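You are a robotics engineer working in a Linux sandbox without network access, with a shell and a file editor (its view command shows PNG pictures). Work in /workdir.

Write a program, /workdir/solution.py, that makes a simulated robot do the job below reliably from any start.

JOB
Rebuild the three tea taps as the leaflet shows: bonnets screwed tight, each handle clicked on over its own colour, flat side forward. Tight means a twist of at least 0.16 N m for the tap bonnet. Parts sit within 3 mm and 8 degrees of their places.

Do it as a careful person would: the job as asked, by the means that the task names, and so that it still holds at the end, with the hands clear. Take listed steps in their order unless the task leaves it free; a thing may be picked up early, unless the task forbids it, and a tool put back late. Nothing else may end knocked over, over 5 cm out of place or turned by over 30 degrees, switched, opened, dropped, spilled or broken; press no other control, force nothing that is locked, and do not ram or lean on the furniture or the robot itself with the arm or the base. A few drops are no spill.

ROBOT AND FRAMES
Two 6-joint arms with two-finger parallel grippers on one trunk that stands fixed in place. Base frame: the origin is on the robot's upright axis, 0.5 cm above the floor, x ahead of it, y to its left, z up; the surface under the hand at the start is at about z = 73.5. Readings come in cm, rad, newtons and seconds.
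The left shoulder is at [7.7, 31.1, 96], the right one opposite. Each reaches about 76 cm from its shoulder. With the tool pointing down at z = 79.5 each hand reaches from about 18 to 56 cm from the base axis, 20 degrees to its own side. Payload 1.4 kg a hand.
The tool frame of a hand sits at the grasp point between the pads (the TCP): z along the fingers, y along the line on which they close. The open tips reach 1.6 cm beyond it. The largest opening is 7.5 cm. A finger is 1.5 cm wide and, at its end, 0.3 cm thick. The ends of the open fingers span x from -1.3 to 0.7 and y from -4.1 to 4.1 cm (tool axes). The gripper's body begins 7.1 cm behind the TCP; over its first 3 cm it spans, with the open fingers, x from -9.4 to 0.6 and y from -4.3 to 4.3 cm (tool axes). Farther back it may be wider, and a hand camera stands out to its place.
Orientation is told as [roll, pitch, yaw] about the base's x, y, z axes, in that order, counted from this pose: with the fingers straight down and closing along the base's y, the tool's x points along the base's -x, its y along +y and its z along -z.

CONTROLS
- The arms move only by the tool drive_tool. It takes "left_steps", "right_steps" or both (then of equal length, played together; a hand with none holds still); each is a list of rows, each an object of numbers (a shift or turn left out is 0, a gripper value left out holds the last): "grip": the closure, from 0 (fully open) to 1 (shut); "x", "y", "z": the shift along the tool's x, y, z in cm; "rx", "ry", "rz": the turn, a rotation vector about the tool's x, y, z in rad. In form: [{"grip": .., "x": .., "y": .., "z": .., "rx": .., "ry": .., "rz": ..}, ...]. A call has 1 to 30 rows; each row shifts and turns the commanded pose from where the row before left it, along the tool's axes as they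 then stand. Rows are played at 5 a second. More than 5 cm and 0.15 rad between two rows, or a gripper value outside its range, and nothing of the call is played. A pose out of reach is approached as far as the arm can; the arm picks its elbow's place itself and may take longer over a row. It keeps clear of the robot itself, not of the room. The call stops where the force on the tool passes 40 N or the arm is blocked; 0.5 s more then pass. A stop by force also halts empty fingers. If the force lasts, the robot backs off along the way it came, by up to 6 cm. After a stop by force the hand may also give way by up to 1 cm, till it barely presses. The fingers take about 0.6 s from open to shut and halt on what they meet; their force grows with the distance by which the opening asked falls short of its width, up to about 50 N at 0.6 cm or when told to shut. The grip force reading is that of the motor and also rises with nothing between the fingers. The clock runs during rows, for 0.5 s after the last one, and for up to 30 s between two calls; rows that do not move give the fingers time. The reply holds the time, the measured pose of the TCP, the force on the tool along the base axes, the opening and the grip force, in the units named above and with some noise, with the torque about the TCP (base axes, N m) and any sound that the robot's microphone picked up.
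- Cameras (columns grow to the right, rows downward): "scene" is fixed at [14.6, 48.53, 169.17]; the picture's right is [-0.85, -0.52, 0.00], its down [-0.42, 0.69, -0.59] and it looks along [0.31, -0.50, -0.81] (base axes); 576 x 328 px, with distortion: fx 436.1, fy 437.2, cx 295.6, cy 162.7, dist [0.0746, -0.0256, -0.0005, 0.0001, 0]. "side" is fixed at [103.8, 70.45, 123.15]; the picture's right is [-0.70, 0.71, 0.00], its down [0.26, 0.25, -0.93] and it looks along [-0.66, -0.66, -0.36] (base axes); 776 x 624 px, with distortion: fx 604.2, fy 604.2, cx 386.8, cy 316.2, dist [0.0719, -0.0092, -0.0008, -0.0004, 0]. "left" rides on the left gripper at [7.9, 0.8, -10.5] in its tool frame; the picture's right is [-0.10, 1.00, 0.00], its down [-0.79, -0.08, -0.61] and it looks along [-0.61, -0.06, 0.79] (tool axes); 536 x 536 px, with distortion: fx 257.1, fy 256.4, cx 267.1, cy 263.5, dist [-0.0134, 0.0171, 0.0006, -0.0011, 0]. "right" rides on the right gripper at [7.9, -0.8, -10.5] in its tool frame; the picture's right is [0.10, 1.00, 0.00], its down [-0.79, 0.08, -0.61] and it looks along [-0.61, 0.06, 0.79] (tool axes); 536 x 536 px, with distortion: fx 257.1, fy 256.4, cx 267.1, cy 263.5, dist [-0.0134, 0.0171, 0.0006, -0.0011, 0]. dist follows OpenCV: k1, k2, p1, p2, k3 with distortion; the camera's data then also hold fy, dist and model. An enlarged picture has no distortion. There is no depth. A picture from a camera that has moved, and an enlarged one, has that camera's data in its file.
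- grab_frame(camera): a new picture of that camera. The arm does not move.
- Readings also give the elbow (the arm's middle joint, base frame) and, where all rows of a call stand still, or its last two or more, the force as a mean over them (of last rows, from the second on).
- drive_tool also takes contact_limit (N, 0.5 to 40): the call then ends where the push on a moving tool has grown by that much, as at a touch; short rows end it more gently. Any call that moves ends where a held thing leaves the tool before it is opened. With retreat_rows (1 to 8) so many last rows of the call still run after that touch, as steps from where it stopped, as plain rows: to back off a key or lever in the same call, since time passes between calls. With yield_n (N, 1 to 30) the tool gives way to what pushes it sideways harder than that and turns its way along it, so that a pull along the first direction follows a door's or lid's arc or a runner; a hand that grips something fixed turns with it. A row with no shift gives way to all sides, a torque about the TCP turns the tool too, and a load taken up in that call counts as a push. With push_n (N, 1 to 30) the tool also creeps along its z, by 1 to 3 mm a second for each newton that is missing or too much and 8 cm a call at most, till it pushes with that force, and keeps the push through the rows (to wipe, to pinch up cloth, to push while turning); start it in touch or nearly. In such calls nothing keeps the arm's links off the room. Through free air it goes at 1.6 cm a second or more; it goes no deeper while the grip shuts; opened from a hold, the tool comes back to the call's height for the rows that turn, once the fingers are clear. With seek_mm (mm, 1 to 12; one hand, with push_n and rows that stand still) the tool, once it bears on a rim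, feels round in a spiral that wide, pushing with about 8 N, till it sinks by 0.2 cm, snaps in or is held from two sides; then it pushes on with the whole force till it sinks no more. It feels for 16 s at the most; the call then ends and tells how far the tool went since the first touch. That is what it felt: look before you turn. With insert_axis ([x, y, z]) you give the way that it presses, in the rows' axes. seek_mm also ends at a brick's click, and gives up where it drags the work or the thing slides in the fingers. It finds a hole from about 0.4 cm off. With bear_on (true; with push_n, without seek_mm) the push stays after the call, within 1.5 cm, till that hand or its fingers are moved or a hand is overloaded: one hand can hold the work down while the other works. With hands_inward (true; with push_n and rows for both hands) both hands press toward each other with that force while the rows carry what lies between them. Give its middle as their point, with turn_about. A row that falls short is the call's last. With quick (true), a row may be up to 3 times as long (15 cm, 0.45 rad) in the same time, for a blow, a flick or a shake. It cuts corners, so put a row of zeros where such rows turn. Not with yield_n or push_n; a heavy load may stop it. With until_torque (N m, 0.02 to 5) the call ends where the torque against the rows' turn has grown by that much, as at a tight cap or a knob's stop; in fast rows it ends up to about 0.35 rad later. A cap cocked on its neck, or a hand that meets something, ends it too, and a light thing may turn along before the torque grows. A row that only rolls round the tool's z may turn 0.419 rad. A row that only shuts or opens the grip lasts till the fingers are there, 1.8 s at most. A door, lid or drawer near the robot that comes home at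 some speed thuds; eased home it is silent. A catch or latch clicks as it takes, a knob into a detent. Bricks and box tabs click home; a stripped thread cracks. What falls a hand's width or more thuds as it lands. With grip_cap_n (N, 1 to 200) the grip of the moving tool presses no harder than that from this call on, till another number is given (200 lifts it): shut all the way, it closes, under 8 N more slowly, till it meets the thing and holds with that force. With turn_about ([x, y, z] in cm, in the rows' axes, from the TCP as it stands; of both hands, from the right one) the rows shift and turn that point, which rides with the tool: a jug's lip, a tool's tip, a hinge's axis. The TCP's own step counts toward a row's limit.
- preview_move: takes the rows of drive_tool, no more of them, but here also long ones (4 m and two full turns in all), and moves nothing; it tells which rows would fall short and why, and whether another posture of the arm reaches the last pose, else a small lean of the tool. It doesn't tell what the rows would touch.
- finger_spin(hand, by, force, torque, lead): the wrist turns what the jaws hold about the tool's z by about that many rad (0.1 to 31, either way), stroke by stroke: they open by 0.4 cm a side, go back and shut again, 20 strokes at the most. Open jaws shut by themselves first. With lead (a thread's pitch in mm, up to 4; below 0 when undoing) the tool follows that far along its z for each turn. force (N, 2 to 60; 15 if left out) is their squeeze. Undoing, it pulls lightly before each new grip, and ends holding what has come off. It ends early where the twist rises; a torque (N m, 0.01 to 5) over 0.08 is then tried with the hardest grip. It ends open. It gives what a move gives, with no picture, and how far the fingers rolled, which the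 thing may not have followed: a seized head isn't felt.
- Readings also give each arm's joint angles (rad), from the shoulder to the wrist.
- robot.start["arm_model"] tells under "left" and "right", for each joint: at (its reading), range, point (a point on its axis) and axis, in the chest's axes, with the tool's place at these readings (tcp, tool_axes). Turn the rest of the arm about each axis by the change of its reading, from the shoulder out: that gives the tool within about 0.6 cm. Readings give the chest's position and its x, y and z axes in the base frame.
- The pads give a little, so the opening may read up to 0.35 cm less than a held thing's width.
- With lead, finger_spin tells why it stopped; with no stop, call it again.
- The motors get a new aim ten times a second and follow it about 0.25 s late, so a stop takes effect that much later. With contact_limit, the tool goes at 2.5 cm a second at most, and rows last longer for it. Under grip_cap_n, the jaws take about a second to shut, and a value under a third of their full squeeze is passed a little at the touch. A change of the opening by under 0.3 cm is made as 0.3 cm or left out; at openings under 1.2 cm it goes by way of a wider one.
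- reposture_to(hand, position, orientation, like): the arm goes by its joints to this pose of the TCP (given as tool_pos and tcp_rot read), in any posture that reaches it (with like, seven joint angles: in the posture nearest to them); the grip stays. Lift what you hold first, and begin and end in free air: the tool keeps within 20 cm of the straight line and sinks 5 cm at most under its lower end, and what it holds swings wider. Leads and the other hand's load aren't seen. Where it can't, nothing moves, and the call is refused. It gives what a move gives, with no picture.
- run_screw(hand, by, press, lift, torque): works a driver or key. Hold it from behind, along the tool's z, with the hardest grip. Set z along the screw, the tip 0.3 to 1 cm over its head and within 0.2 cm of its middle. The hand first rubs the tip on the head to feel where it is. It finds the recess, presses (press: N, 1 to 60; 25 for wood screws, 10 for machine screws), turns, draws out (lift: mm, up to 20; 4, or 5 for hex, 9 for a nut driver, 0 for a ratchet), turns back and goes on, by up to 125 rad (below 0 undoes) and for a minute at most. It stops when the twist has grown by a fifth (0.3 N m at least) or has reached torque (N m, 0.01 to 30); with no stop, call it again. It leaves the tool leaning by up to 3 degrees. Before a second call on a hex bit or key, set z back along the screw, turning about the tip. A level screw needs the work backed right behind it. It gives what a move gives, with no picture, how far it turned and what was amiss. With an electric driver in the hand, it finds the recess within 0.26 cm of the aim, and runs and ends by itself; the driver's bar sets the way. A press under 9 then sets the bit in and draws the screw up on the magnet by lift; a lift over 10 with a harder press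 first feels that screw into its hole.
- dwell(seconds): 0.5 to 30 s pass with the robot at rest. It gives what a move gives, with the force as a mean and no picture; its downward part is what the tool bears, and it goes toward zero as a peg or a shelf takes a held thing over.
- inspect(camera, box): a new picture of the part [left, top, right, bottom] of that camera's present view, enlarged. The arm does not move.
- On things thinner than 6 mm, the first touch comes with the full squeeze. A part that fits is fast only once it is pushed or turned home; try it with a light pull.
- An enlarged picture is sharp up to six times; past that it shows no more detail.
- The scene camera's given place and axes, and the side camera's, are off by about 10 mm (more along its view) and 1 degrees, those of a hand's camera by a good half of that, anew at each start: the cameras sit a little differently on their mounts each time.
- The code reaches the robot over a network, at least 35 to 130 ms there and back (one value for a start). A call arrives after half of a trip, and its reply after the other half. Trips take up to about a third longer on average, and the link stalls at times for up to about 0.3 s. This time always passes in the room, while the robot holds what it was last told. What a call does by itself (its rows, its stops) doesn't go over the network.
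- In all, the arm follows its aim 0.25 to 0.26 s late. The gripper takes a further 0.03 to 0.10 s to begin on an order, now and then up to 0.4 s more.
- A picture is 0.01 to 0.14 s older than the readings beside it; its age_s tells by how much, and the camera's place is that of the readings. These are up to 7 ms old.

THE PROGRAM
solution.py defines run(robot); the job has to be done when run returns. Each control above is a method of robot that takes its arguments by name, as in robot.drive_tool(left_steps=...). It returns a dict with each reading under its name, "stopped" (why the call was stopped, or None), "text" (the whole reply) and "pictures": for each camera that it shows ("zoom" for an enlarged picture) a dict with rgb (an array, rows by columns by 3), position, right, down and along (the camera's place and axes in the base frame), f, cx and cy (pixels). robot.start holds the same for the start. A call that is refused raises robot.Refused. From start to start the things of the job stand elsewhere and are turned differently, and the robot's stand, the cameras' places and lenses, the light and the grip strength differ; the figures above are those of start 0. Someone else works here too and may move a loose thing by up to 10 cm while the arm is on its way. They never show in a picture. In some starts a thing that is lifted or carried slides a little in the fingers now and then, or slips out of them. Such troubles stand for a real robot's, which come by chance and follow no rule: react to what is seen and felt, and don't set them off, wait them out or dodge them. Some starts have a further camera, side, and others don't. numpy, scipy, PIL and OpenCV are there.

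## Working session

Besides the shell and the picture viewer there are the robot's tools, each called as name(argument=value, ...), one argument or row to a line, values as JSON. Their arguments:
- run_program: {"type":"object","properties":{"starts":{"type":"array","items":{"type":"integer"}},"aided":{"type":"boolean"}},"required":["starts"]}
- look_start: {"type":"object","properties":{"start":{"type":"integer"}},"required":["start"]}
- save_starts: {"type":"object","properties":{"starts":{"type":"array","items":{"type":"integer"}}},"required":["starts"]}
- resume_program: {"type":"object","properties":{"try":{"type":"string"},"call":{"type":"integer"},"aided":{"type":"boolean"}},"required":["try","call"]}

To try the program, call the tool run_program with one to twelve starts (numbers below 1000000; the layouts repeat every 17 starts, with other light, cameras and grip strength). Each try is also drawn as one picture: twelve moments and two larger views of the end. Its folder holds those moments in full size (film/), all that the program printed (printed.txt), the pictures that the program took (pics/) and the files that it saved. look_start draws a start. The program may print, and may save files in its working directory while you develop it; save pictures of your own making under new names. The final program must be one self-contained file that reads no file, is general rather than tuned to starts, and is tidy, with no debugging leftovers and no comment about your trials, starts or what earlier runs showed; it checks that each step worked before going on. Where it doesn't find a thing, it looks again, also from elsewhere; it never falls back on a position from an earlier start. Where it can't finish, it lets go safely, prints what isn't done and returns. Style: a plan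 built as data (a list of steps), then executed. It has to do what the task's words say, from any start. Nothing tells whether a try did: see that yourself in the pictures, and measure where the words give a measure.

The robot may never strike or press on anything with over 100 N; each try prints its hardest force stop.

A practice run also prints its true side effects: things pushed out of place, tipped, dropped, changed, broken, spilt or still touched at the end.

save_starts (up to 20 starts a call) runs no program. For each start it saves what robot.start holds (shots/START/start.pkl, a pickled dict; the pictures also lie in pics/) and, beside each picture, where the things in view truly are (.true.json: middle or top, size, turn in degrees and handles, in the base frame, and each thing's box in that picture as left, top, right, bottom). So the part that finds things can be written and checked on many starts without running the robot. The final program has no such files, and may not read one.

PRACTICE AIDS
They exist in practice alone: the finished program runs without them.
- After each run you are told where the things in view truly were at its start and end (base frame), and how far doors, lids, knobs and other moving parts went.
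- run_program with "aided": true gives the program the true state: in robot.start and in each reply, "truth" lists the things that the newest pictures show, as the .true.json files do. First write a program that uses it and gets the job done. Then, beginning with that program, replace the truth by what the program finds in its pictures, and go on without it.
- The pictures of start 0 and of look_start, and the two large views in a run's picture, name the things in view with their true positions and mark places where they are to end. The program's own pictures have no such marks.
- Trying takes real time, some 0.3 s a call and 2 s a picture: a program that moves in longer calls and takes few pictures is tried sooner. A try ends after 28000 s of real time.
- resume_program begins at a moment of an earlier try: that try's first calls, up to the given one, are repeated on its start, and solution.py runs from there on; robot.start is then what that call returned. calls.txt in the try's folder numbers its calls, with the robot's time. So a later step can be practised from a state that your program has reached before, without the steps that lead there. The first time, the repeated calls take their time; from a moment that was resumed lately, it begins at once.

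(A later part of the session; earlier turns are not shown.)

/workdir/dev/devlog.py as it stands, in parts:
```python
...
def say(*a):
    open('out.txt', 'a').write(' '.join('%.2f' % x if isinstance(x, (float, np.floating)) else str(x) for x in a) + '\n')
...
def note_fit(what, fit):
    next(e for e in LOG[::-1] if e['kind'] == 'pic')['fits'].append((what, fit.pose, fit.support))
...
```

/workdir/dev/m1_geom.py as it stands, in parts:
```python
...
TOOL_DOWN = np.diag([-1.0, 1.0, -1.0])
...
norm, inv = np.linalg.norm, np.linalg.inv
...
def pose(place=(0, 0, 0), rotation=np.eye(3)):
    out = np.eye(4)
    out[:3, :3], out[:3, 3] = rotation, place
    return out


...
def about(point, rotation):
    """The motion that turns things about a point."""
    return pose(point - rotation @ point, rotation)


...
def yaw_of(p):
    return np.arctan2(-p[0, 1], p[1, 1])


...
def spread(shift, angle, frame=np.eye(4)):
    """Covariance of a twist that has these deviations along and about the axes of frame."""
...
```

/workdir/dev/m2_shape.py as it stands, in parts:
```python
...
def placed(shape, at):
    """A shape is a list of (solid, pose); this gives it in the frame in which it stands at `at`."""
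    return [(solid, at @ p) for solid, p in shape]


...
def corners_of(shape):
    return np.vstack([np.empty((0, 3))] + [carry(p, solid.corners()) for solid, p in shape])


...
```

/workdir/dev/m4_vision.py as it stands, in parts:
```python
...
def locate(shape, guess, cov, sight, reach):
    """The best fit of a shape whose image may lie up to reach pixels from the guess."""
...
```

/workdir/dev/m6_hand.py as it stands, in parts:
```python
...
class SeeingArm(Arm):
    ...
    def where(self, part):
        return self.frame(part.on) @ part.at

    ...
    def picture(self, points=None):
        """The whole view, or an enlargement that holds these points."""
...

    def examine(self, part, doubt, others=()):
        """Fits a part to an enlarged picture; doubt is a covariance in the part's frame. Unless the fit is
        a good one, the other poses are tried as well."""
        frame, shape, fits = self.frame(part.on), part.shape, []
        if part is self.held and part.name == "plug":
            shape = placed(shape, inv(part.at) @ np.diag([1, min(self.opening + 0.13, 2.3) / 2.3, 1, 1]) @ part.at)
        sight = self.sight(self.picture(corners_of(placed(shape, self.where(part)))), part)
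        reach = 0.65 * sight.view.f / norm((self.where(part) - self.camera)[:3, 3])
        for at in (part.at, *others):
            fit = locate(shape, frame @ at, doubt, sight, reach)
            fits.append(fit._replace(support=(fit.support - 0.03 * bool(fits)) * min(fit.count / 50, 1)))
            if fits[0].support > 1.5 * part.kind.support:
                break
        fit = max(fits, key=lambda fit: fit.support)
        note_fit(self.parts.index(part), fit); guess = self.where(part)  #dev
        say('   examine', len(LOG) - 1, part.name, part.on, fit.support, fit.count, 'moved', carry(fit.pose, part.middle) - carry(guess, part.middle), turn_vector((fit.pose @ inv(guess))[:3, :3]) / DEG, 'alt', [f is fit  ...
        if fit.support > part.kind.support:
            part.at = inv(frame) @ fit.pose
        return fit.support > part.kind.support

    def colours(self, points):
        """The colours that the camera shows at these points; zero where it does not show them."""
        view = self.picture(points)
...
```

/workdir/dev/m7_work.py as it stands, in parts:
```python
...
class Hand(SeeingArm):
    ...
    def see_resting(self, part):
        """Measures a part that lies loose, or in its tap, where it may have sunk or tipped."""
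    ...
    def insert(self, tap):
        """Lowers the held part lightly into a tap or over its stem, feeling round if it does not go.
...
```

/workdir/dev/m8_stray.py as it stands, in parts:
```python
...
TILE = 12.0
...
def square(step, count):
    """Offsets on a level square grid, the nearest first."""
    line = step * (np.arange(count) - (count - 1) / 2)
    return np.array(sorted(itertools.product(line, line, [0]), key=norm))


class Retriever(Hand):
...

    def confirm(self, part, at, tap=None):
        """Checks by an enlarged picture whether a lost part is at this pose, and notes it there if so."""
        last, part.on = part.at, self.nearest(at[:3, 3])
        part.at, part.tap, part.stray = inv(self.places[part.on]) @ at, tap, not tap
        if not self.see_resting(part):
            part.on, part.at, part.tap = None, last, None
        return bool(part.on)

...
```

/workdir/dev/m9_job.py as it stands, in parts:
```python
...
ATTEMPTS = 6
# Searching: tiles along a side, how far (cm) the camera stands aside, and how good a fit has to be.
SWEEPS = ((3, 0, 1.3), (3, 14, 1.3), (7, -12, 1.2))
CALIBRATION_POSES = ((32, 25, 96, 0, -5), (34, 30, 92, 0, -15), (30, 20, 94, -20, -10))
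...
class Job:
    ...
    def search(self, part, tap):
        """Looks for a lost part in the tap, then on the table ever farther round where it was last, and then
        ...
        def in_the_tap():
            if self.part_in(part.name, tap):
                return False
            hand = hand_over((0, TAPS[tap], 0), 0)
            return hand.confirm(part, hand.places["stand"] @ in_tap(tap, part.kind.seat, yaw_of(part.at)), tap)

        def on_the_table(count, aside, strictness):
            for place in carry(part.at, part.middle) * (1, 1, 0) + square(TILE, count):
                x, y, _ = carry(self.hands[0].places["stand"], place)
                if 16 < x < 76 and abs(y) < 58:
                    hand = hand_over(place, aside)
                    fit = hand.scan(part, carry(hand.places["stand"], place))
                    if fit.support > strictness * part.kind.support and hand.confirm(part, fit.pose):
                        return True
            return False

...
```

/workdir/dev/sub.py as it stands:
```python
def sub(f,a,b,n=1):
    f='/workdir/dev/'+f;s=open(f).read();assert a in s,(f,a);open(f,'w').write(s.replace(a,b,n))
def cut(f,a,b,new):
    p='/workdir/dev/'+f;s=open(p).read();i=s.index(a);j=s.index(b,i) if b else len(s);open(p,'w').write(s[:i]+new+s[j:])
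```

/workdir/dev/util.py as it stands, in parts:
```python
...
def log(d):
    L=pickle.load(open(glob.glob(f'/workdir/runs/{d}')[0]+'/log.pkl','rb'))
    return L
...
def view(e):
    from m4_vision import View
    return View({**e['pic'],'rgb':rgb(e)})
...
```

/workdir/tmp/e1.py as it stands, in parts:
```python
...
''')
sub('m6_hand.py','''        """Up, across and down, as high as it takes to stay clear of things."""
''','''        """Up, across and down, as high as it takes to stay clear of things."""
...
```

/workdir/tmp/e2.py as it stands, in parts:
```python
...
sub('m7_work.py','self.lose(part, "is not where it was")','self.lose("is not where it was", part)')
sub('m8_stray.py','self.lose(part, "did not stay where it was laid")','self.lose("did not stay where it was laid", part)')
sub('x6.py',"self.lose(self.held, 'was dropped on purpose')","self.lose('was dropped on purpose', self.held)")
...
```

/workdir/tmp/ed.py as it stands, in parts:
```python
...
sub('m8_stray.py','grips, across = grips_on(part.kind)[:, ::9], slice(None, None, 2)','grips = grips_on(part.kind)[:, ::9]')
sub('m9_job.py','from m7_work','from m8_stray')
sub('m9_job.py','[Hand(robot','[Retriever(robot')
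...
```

View /workdir/tmp/a.png

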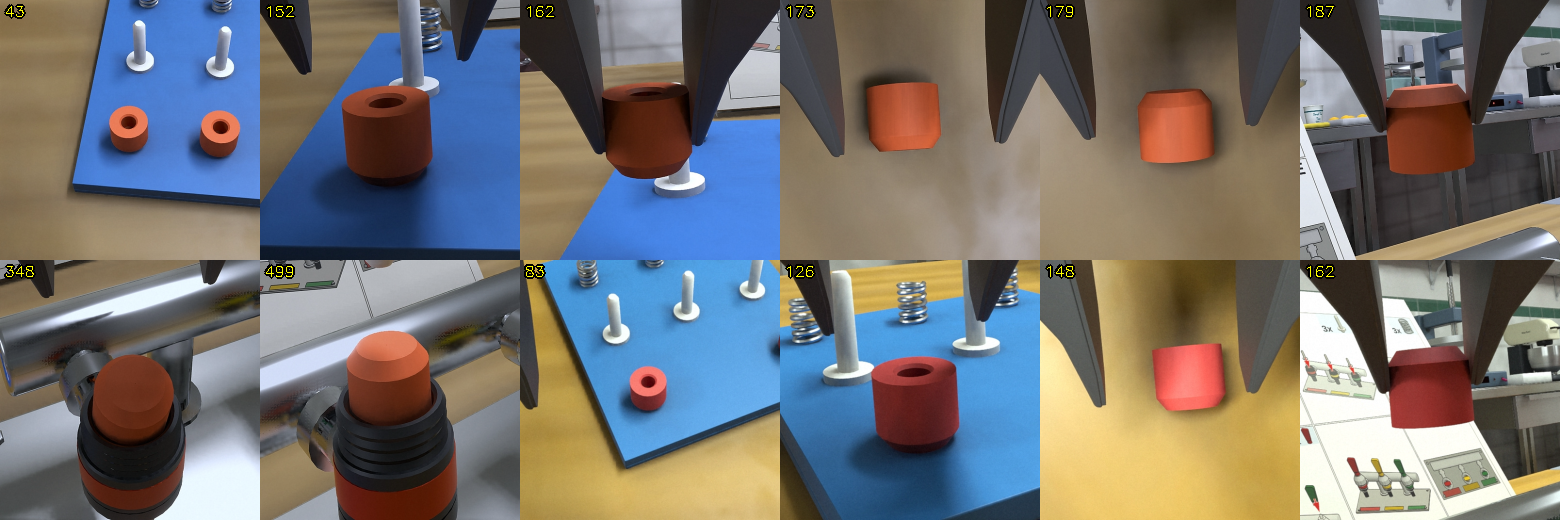

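```bash
cd /workdir && cat > tmp/e3.py <<'EOF'
import sys;sys.path.insert(0,'/workdir/dev')
from sub import *
cut('m6_hand.py','''    def examine(self''','''        note_fit(self.parts.index(part), fit)''','''    def examine(self, part, doubt, others=()):
        """Fits a part to an enlarged picture; doubt is a covariance in the part's frame. Unless the fit is
        a good one, the other poses are tried as well. A stray plug is also tried the other way up."""
        def fitted(at, doubt):
            squash = min(self.opening + 0.13, 2.3) / 2.3 if (part.name, part.on) == ("plug", self.side) else 1
            return locate(placed(part.shape, inv(at) @ np.diag([1, squash, 1, 1]) @ at), frame @ at, doubt, sight, reach)

        frame, fits = self.frame(part.on), []
        sight = self.sight(self.picture(corners_of(placed(part.shape, self.where(part)))), part)
        reach = 0.65 * sight.view.f / norm((self.where(part) - self.camera)[:3, 3])
        for at in (part.at, *others):
            fit = fitted(at, doubt)
            fits.append(fit._replace(support=(fit.support - 0.03 * bool(fits)) * min(fit.count / 50, 1)))
            if fits[0].support > 1.5 * part.kind.support:
                break
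        fit = max(fits, key=lambda fit: fit.support)
        if part.name == "plug" and part.stray:
            flipped = fitted(inv(frame) @ fit.pose @ about(part.middle, TOOL_DOWN), spread(0.3, 0.1, pose(part.middle)))
            if (flipped.support - 0.3) * flipped.count > (fit.support - 0.3) * fit.count + 8:
                fit = flipped
                fits.append(fit); say('   FLIPPED')  #dev
''')
EOF
python3 tmp/e3.py && python3 dev/build.py dev && for d in runs/024*; do echo $d; awk '/SEARCH/{n=$2} /SEARCH spring/{print} /SCAN/&&n=="spring"{printf "%s %s %s %s%s%s%s; ",$2,$3,$4,$5,$6,$7,$8} /examine.*spring/&&/tilt (8|9)[0-9]/{print "\n",$2,$4,$5,$6,$7}' $d/out.txt | tr '\n' ' ' | cut -c1-1800; echo; done
```

```text
runs/024_start120
   SEARCH spring [ 2.41 16.4  10.04] 535 0.25 88 ; 538 0.26 92 ; 543 0.16 89 ; 548 0.12 1 ; 551 0.26 90 ; 555 0.25 3 ; 559 0.17 91 ; 563 0.05 90 ; 567 0.04 88 ; 570 0.30 93 ; 573 0.34 90 ; 581 0.17 95 ; 584 0.10 89 ; 588 0.31 4 ; 592 0.25 92 ; 596 0.09 90 ; 600 0.05 1 ; 603 0.28 89 ; 606 0.33 2 ;    SEARCH spring [-3.37 11.09  0.38] 625 0.29 89 ; 628 0.13 90 ; 632 0.22 95 ; 636 0.13 3 ; 644 0.05 88 ; 648 0.16 89 ; 652 0.26 89 ; 656 0.09 92 ; 659 0.33 83 ; 662 0.07 88 ; 666 0.24 92 ; 670 0.13 3 ; 673 0.23 89 ; 677 0.01 90 ; 681 0.15 88 ; 685 0.26 1 ; 689 0.09 87 ; 692 0.29 94 ; 695 0.13 2 ; 701 0.31 95 ; 707 0.15 3 ; 710 0.27 90 ; 716 0.01 0 ; 721 0.20 92 ; 732 0.12 92 ; 735 0.05 0 ; 740 0.28 1 ; 744 0.13 6 ; 749 0.22 92 ; 752 0.10 91 ; 757 0.03 90 ; 761 0.00 90 ; 765 0.16 92 ; 769 0.20 89 ; 773 0.10 93 ; 778 0.22 88 ; 784 0.07 90 ; 789 0.01 89 ; 793 0.01 90 ; 797 0.17 2 ; 800 0.51 1 ; 

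runs/024_start122
   SEARCH spring [ 5.09 19.66  8.51] 528 0.51 1 [0.1-0.5-0.2]; 

runs/024_start125
   SEARCH spring [ 8.31 20.65  8.39]   484 stand 0.18 154 moved 488 0.20 92 [-5.19.0.3]; 491 0.26 6 [-16.28.10.5]; 494 0.20 1 [-7.-0.30.7]; 497 0.10 89 [6.5-4.9-1.6]; 500 0.09 90 [9.310.10.1]; 503 0.28 10 [-16.5.80.6]; 506 0.20 94 [-13.1-7.1-0.4]; 509 0.27 84 [9.36.60.1]; 512 0.06 89 [15.65.5-1.5]; 515 0.20 3 [-8.39.10.3]; 518 0.27 1 [-16.38.50.3]; 521 0.27 90 [-6.-2.40.4]; 524 0.10 89 [5.3-4.4-0.4]; 527 0.10 90 [4.89.8-0.1]; 530 0.36 2 [-15.87.30.6];   531 stand 0.30 121 moved    SEARCH spring [ 8.75 12.91 10.27]   561 stand 0.19 152 moved 565 0.10 87 [1.65.3-0.1]; 568 0.29 85 [-6.4-10.70.5]; 571 0.31 92 [-5.8-9.81.2]; 574 0.44 89 [0.2-0.1-0.2];   575 drain board 0.44 142   635 stand 0.22 227 moved    SEARCH spring [-3.53 13.22  0.15] 651 0.27 88 [-6.2-10.70.5]; 654 0.10 90 [-12.6-3.10.1]; 657 0.27 87 [-11.4-5.11.1]; 660 0.20 0 [-0.90.40.2]; 663 0.07 90 [1.45.8-0.1]; 666 0.08 92 [-18.5.-9.4]; 669 0.15 87 [-14.36.9-0.]; 673 0.29 92 [5.35.1-8.5]; 676 0.11 89 [5.74.71.1]; 679 0.38 82 [-5.8-9.20.5];   680 stand 0.30 128 moved   687 stand 0.20 290 moved    SEARCH spring [-2.8  10.92  1.12] 700 0.31 6 [-6.4-9.10.7]; 703 0.09 90 [-17.2-15.0.]; 706 0.23 89 [-11.4-5.1.2]; 709 0.22 99 [-11.41.51.1]; 712 0.17 90 [-5.23.60.4]; 716 0.08 2 [-12.85.2-9.1]; 720 0.16 88 [-13.42.5-0.]; 726 0.22 88 [1.40.8-0.1]; 729 0.38 82 [-5.4-9.20.5];   730 stand 0.30 130 moved   736 stand 0.19 268 moved    SEARCH spring [-2.83 10.93  1.18] 749 0.30 6 [-6.4-9.10.7]; 752 0.09 90 [-16.7-15.40.]; 757 0.24 89 [-10.6-2.71.3]; 762 0.22 97 [-10.5-0.61.1]; 765 0.32 90 [-3.81.30.4]; 769 0.08 90 [-21.94.4-9.3]; 773 0.16 89 [-13.95.1-0.]; 776 0.34 89 [-4.6-1.10.8]; 779 0.16 90 [-0.11.1-0.1]; 782 0.35 86 [-5.2-9.20.5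]; 785 0.04 89 [-22.1-11.1-0.]; 788 0.32 94 [-4.10.9-9.1]; 791 0.27 88 [-0.71.21.1]; 794 0.27 89 

runs/024_start129
   SEARCH spring [11.24 26.23  0.62] 2235 0.40 5 [0.60.2-0.2];    SEARCH spring [12.08 12.8   9.25] 2298 0.50 3 [0.0.10.]; 

runs/024_start130
   SEARCH spring [14.15 22.81  5.81]   456 stand 0.25 76 moved 460 0.51 89 [0.3-0.2-0.1];   461 drain board 0.51 108   515 drain board 0.07 297    SEARCH spring [13.67 21.61  0.73] 529 0.33 92 [0.2-0.6-0.1]; 532 0.17 88 [-7.6-7.6-0.2]; 535 0.10 89 [-9.4-11.6-0.7]; 538 0.44 89 [0.2-0.1-0.2];   539 drain board 0.48 120   545 drain board 0.55 322   561 left 0.62 280 moved   575 stand 0.48 276 moved   581 stand 0.53 306 moved   634 drain board 0.43 329   646 left 0.47 382 moved   659 stand 0.41 360 moved   666 stand 0.45 310 moved   675 left 0.45 332 moved   688 stand 0.46 294 moved   693 stand 0.55 292 moved 

runs/024_start131
   SEARCH spring [11.62 17.58  9.13] 1062 0.48 2 [0.30.4-0.;    SEARCH spring [16.49 20.15  5.16] 1096 0.50 4 [0.30.2-0.1]; 
```

```bash
cd /workdir && grep -n "FLIPPED" dev/m6_hand.py | head -2 && python3 dev/v.py 024_start125 530 574 635 679 779 729 024_start130 460 515 529 024_start120 535 606 800 -h 330 -c 4
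```

```text
140:                fits.append(fit); say('   FLIPPED')  #dev
```

View /workdir/tmp/a.png

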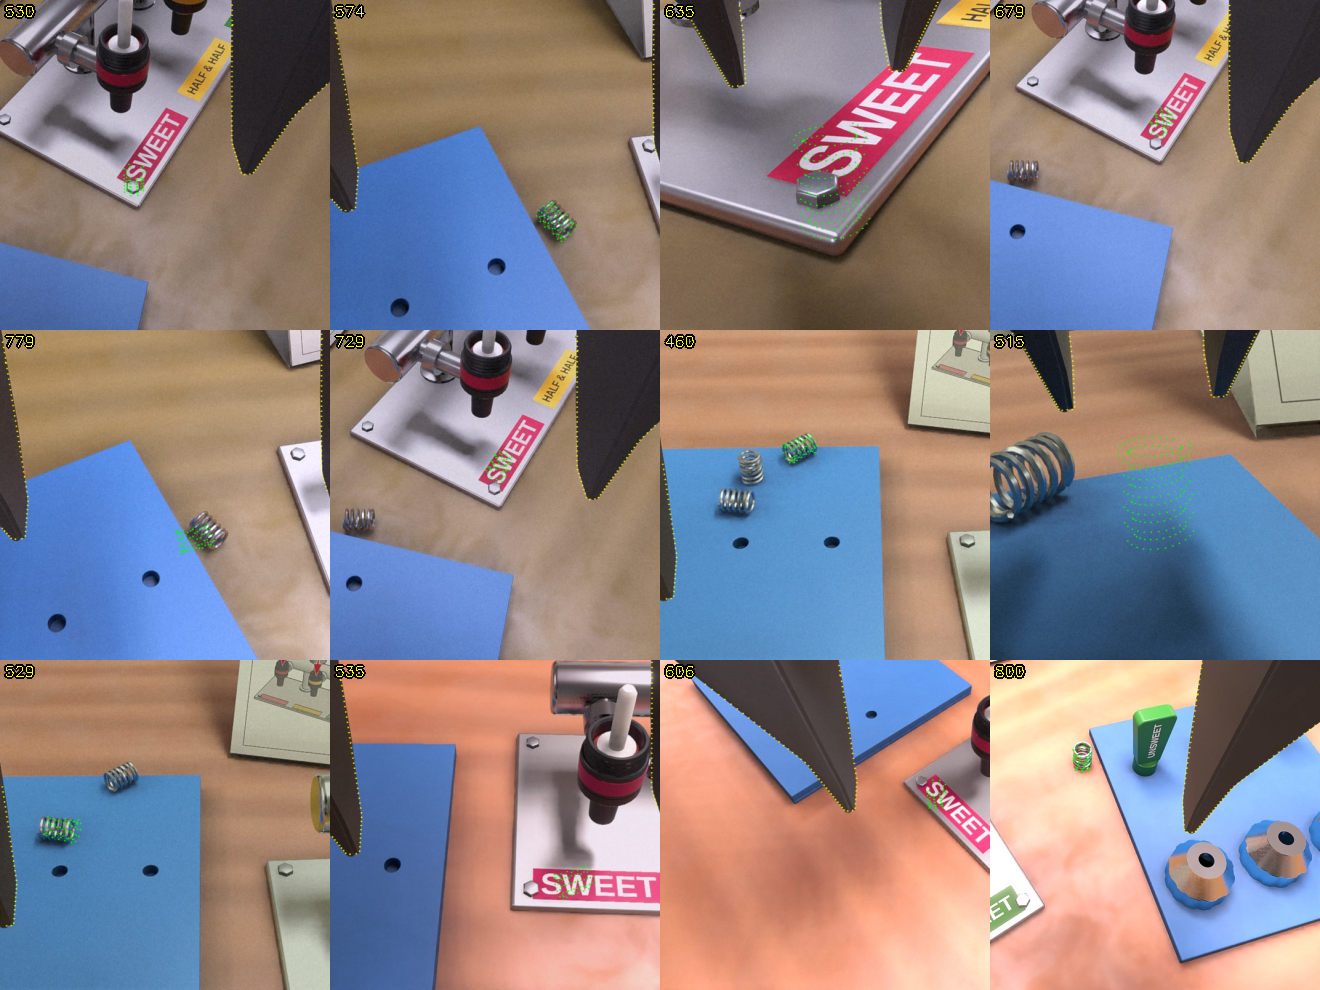

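```bash
cd /workdir && python3 - <<'EOF'
import glob,re,collections
R=collections.defaultdict(list)
for d in sorted(glob.glob('runs/02[0-4]*')):
    prev=''
    for l in open(d+'/out.txt'):
        if 'examine' in l and ('SCAN' in prev or 'SEARCH' in prev):
            w=l.split();n=w[2];s=float(re.search(r' (-?\d\.\d\d) \d+ moved',l)[1])
            try: e=max(abs(float(x)) for x in l.split(' d ')[1].strip('[]\n ').split())
            except Exception: e=9
            R[n,'scan' if 'SCAN' in prev else 'tap',e<1.5].append((prev.split()[2][1:] if 'SCAN' in prev else '')+'>%.2f'%s)
        if 'look' not in l: prev=l
for k in sorted(R): print(k,' '.join(R[k]))
EOF
```

```text
('bonnet', 'scan', False) .44>0.47
('bonnet', 'scan', True) .53>0.55 .70>0.67 .49>0.48 .63>0.53 .63>0.57 .48>0.47 .58>0.52 .45>0.39
('bonnet', 'tap', False) >0.17 >0.15 >0.22 >0.18 >0.22 >0.31 >0.19 >0.22 >0.28
('handle', 'scan', True) .61>0.60 .66>0.61 .60>0.72 .56>0.52 .47>0.44 .64>0.64 .67>0.64 .64>0.59 .64>0.65
('handle', 'tap', False) >0.11 >0.11 >0.19 >0.04 >0.09 >0.12 >0.07 >0.10 >0.15
('handle', 'tap', True) >0.39
('plug', 'scan', True) .81>0.81 .80>0.78 .79>0.78 .80>0.78 .85>0.84 .83>0.86 .80>0.77 .71>0.69 .82>0.84
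('plug', 'tap', False) >0.18 >0.19 >0.21 >0.23 >0.21 >0.21 >0.15 >0.21 >0.24
('plug', 'tap', True) >0.82
('spring', 'scan', False) .33>0.28 .51>0.52 .36>0.30 .38>0.30 .38>0.30 .38>0.33 .36>0.32 .34>0.26 .32>0.31 .37>0.34 .43>0.40
('spring', 'scan', True) .42>0.40 .51>0.52 .44>0.44 .40>0.51 .50>0.50 .51>0.51 .44>0.48 .48>0.49 .50>0.52
('spring', 'tap', False) >0.15 >0.15 >0.13 >0.14 >0.18 >0.19 >0.18 >0.20 >0.22 >0.15 >0.21 >0.15 >0.16 >0.20 >0.20 >0.25 >0.20 >0.21 >0.18
('spring', 'tap', True) >0.39
('stem', 'scan', True) .64>0.62 .77>0.76 .81>0.83 .76>0.77 .74>0.71 .73>0.76 .72>0.76 .72>0.72 .73>0.73 .60>0.67 .69>0.72
('stem', 'tap', False) >0.27 >0.40 >0.15 >0.27 >0.27 >0.33 >0.19 >0.17 >0.24 >0.22 >0.23 >0.26
```

```bash
cd /workdir && python3 - <<'EOF'
import sys;sys.path.insert(0,'/workdir/dev')
from util import *
for run in ('024_start125','024_start120'):
    L=log(run);seen=[]
    for i,e in enumerate(L):
        T=e.get('truth') or e.get('r',{}).get('truth') or []
        for t in T:
            if 'spring' in t['name'] and t['centre'][2]<78 and all(np.abs(np.subtract(t['centre'],s)).max()>1 for s in seen):
                seen.append(t['centre']);print(run,i,t['centre'],t['tilt'])
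    print([ (k,v[:3,3].round()) for k,v in [e for e in L if e['kind']=='pic'][60]['places'].items()])
EOF
grep -n "DROP.*spring\|!!.*thud" runs/024_start125/out.txt runs/024_start120/out.txt | head -20; ls runs/024_start125; tail -5 runs/024_start125/printed.txt | cut -c1-600
```

```text
024_start125 0 [49.9, 36.7, 76.5] 0
024_start125 0 [51.7, 31.5, 76.5] 0
024_start125 0 [53.6, 26.3, 76.5] 0
024_start125 473 [60.8, 5.0, 75.9] 116
024_start125 550 [53.1, 17.0, 75.1] 90
024_start125 551 [50.8, 20.6, 75.1] 90
024_start125 870 [31.4, 20.8, 76.8] 91
024_start125 874 [31.5, 20.8, 75.5] 90
024_start125 896 [31.5, 20.8, 77.9] 90
[('drain board', array([46., 29., 75.])), ('stand', array([49., -0., 74.])), ('peg board', array([ 50., -27.,  75.]))]
024_start120 0 [58.0, 23.5, 76.8] 0
024_start120 0 [57.5, 18.0, 76.8] 0
024_start120 0 [57.0, 12.6, 76.8] 0
024_start120 522 [53.0, -18.4, 77.0] 56
024_start120 809 [51.8, -32.0, 75.6] 180
024_start120 895 [50.2, -5.5, 75.8] 89
024_start120 1330 [37.2, -13.9, 75.7] 67
024_start120 1331 [22.6, 8.7, 75.3] 90
024_start120 1333 [20.0, 13.4, 75.3] 90
024_start120 1334 [18.8, 15.5, 75.3] 90
[('peg board', array([ 44., -38.,  74.])), ('stand', array([52., -9., 73.])), ('drain board', array([52., 19., 74.]))]
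runs/024_start125/out.txt:363:   DROP 473 spring 4 21 [ 8.11 22.87  9.78]
runs/024_start125/out.txt:408:   DROP 550 spring 9 22 [ 8.86 15.24 11.21]
runs/024_start125/out.txt:409:   !! 550 654.00 None thud
runs/024_start125/out.txt:1001:   !! 1569 2552.60 None thud
runs/024_start120/out.txt:229:   !! 296 371.50 None thud
runs/024_start120/out.txt:375:   DROP 522 spring 3 9 [ 2.97 18.16  9.96]
runs/024_start120/out.txt:586:   !! 895 1418.40 None thud
runs/024_start120/out.txt:721:   !! 1249 2037.70 None thud
runs/024_start120/out.txt:1162:   !! 2283 3170.60 None thud
calls.txt
film
film.png
log.pkl
out.txt
pics
printed.txt
snaps.pkl
solution.py
Not done: fit red spring
Not done: fit red bonnet
Not done: tighten red bonnet
Not done: fit red handle
Not done: click red handle
```

```bash
cd /workdir && cat > tmp/e4.py <<'EOF'
import sys;sys.path.insert(0,'/workdir/dev')
from sub import *
sub('m6_hand.py','''        a good one, the other poses are tried as well. A stray plug is also tried the other way up."""''','''        a good one, the other poses are tried as well. A stray plug is also tried the other way up.
        Gives by how much the fit is better than it has to be, or 0."""''')
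sub('m6_hand.py','''        return fit.support > part.kind.support
''','''        return max(fit.support - part.kind.support, 0)
''')
sub('m8_stray.py','def confirm(self, part, at, tap=None):','def confirm(self, part, at, margin=0.0, tap=None):')
sub('m8_stray.py','''        if not self.see_resting(part):
            part.on, part.at, part.tap = None, last, None''','''        if self.see_resting(part) <= margin:
            part.on, part.at, part.tap = None, last, None''')
sub('m9_job.py','yaw_of(part.at)), tap)','yaw_of(part.at)), tap=tap)')
sub('m9_job.py','def on_the_table(count, aside, strictness):','def on_the_table(count, aside, margin):')
sub('m9_job.py','square(TILE, count)','square(TILE - 1, count)')
sub('m9_job.py','if fit.support > strictness * part.kind.support and hand.confirm(part, fit.pose):','if fit.support > part.kind.support + margin / 2 and hand.confirm(part, fit.pose, margin):')
sub('m9_job.py','''and how good a fit has to be.
SWEEPS = ((3, 0, 1.3), (3, 14, 1.3), (7, -12, 1.2))''','''and the margin that a fit has to have.
SWEEPS = ((3, 0, 0.1), (3, 14, 0.08), (9, -12, 0.14))''')
EOF
python3 tmp/e4.py && python3 dev/build.py dev && export OMP_NUM_THREADS=1 && (python3 dev/cover.py 1 24 > tmp/c1.txt & python3 dev/cover.py 2 24 > tmp/c2.txt; wait); grep -hv rests tmp/c1.txt tmp/c2.txt
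```

```text
   X(1,-10) X(2,1) r5 d2 d1 d7 X(3,-6) r5 r5 d1 X(0,-6) r5 r5 r6 r5 X(3,2) X(2,8) r5 r5 d2 r4 r5 r5 | 1.7 4.7
   X(-1,-3) d2 X(1,11) r5 X(0,-10) r4 X(0,-7) d2 d2 r5 X(2,-4) d2 r4 r4 X(-1,5) X(0,5) X(0,-6) r4 X(1,15) X(3,9) | 1.5 2.1
   r4 X(2,-2) r4E X(15,5) X(1,-7) d2 X(3,3) X(10,9) X(0,12) X(1,9) X(0,8) X(-3,-13) r4 X(0,-1) r6 d2 X(0,12) X(6,10) d2 d3 d2 | 1.6 3.6
   X(0,8) r5 r4 r4 d1 r4 X(3,7) X(2,-2) X(0,-12) r3 d1 r3 d4 r4 X(5,-9) X(-1,0) X(6,-3) r4 r4 d5 r4 X(-1,-8) X(1,0) r4 | 1.5 5.5
   X(-3,5) X(2,-2) X(3,1) d1 X(4,0) d3 d1 d2 d1 r4 X(3,-1) X(-2,4) r4 d3 r3 X(5,-2) X(-2,-9) d1 d1 d1 X(10,-11) | 1.1 2.4
   d1 r3E d2 X(-1,1) r5 X(0,6) r5 r5 X(-1,7) d1 X(0,10) r6 r4 X(-2,1) r5 d2 r5 d2 d1 r5 r5 | 1.6 4.8
   d2 r4 X(1,9) d2 d3 d3 d4 r4 X(1,-7) d3 r5 r4 d2 X(1,0) X(4,6) d1 r4 X(1,14) d2 d3 d3 | 1.4 2.1
   d3 d2 d2 r4 X(6,24) X(0,12) d2 X(0,6) X(1,2) r6 X(8,14) X(-2,-7) r6 X(0,-4) X(3,-3) X(-1,0) X(1,14) d2 X(4,3) r6 d3 d4 d2 | 1.7 3.8
   X(1,-2) r4 r4 X(4,-6) d3 X(2,-7) r4 d1 r4 r4 X(11,-3) d3 r4 r4 d1 X(-2,-11) r4 r4 r4 X(1,-7) d3 r4 r4 d1 | 1.7 5.7
   d3 X(1,-3) X(0,-1) r4 X(0,2) X(4,1) d1 X(11,-6) X(-1,-4) r4E X(1,2) d3 X(1,1) X(6,-8) X(5,-10) X(1,1) r4 r5E X(8,-2) X(8,-5) r4E | 1.3 2.6
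```

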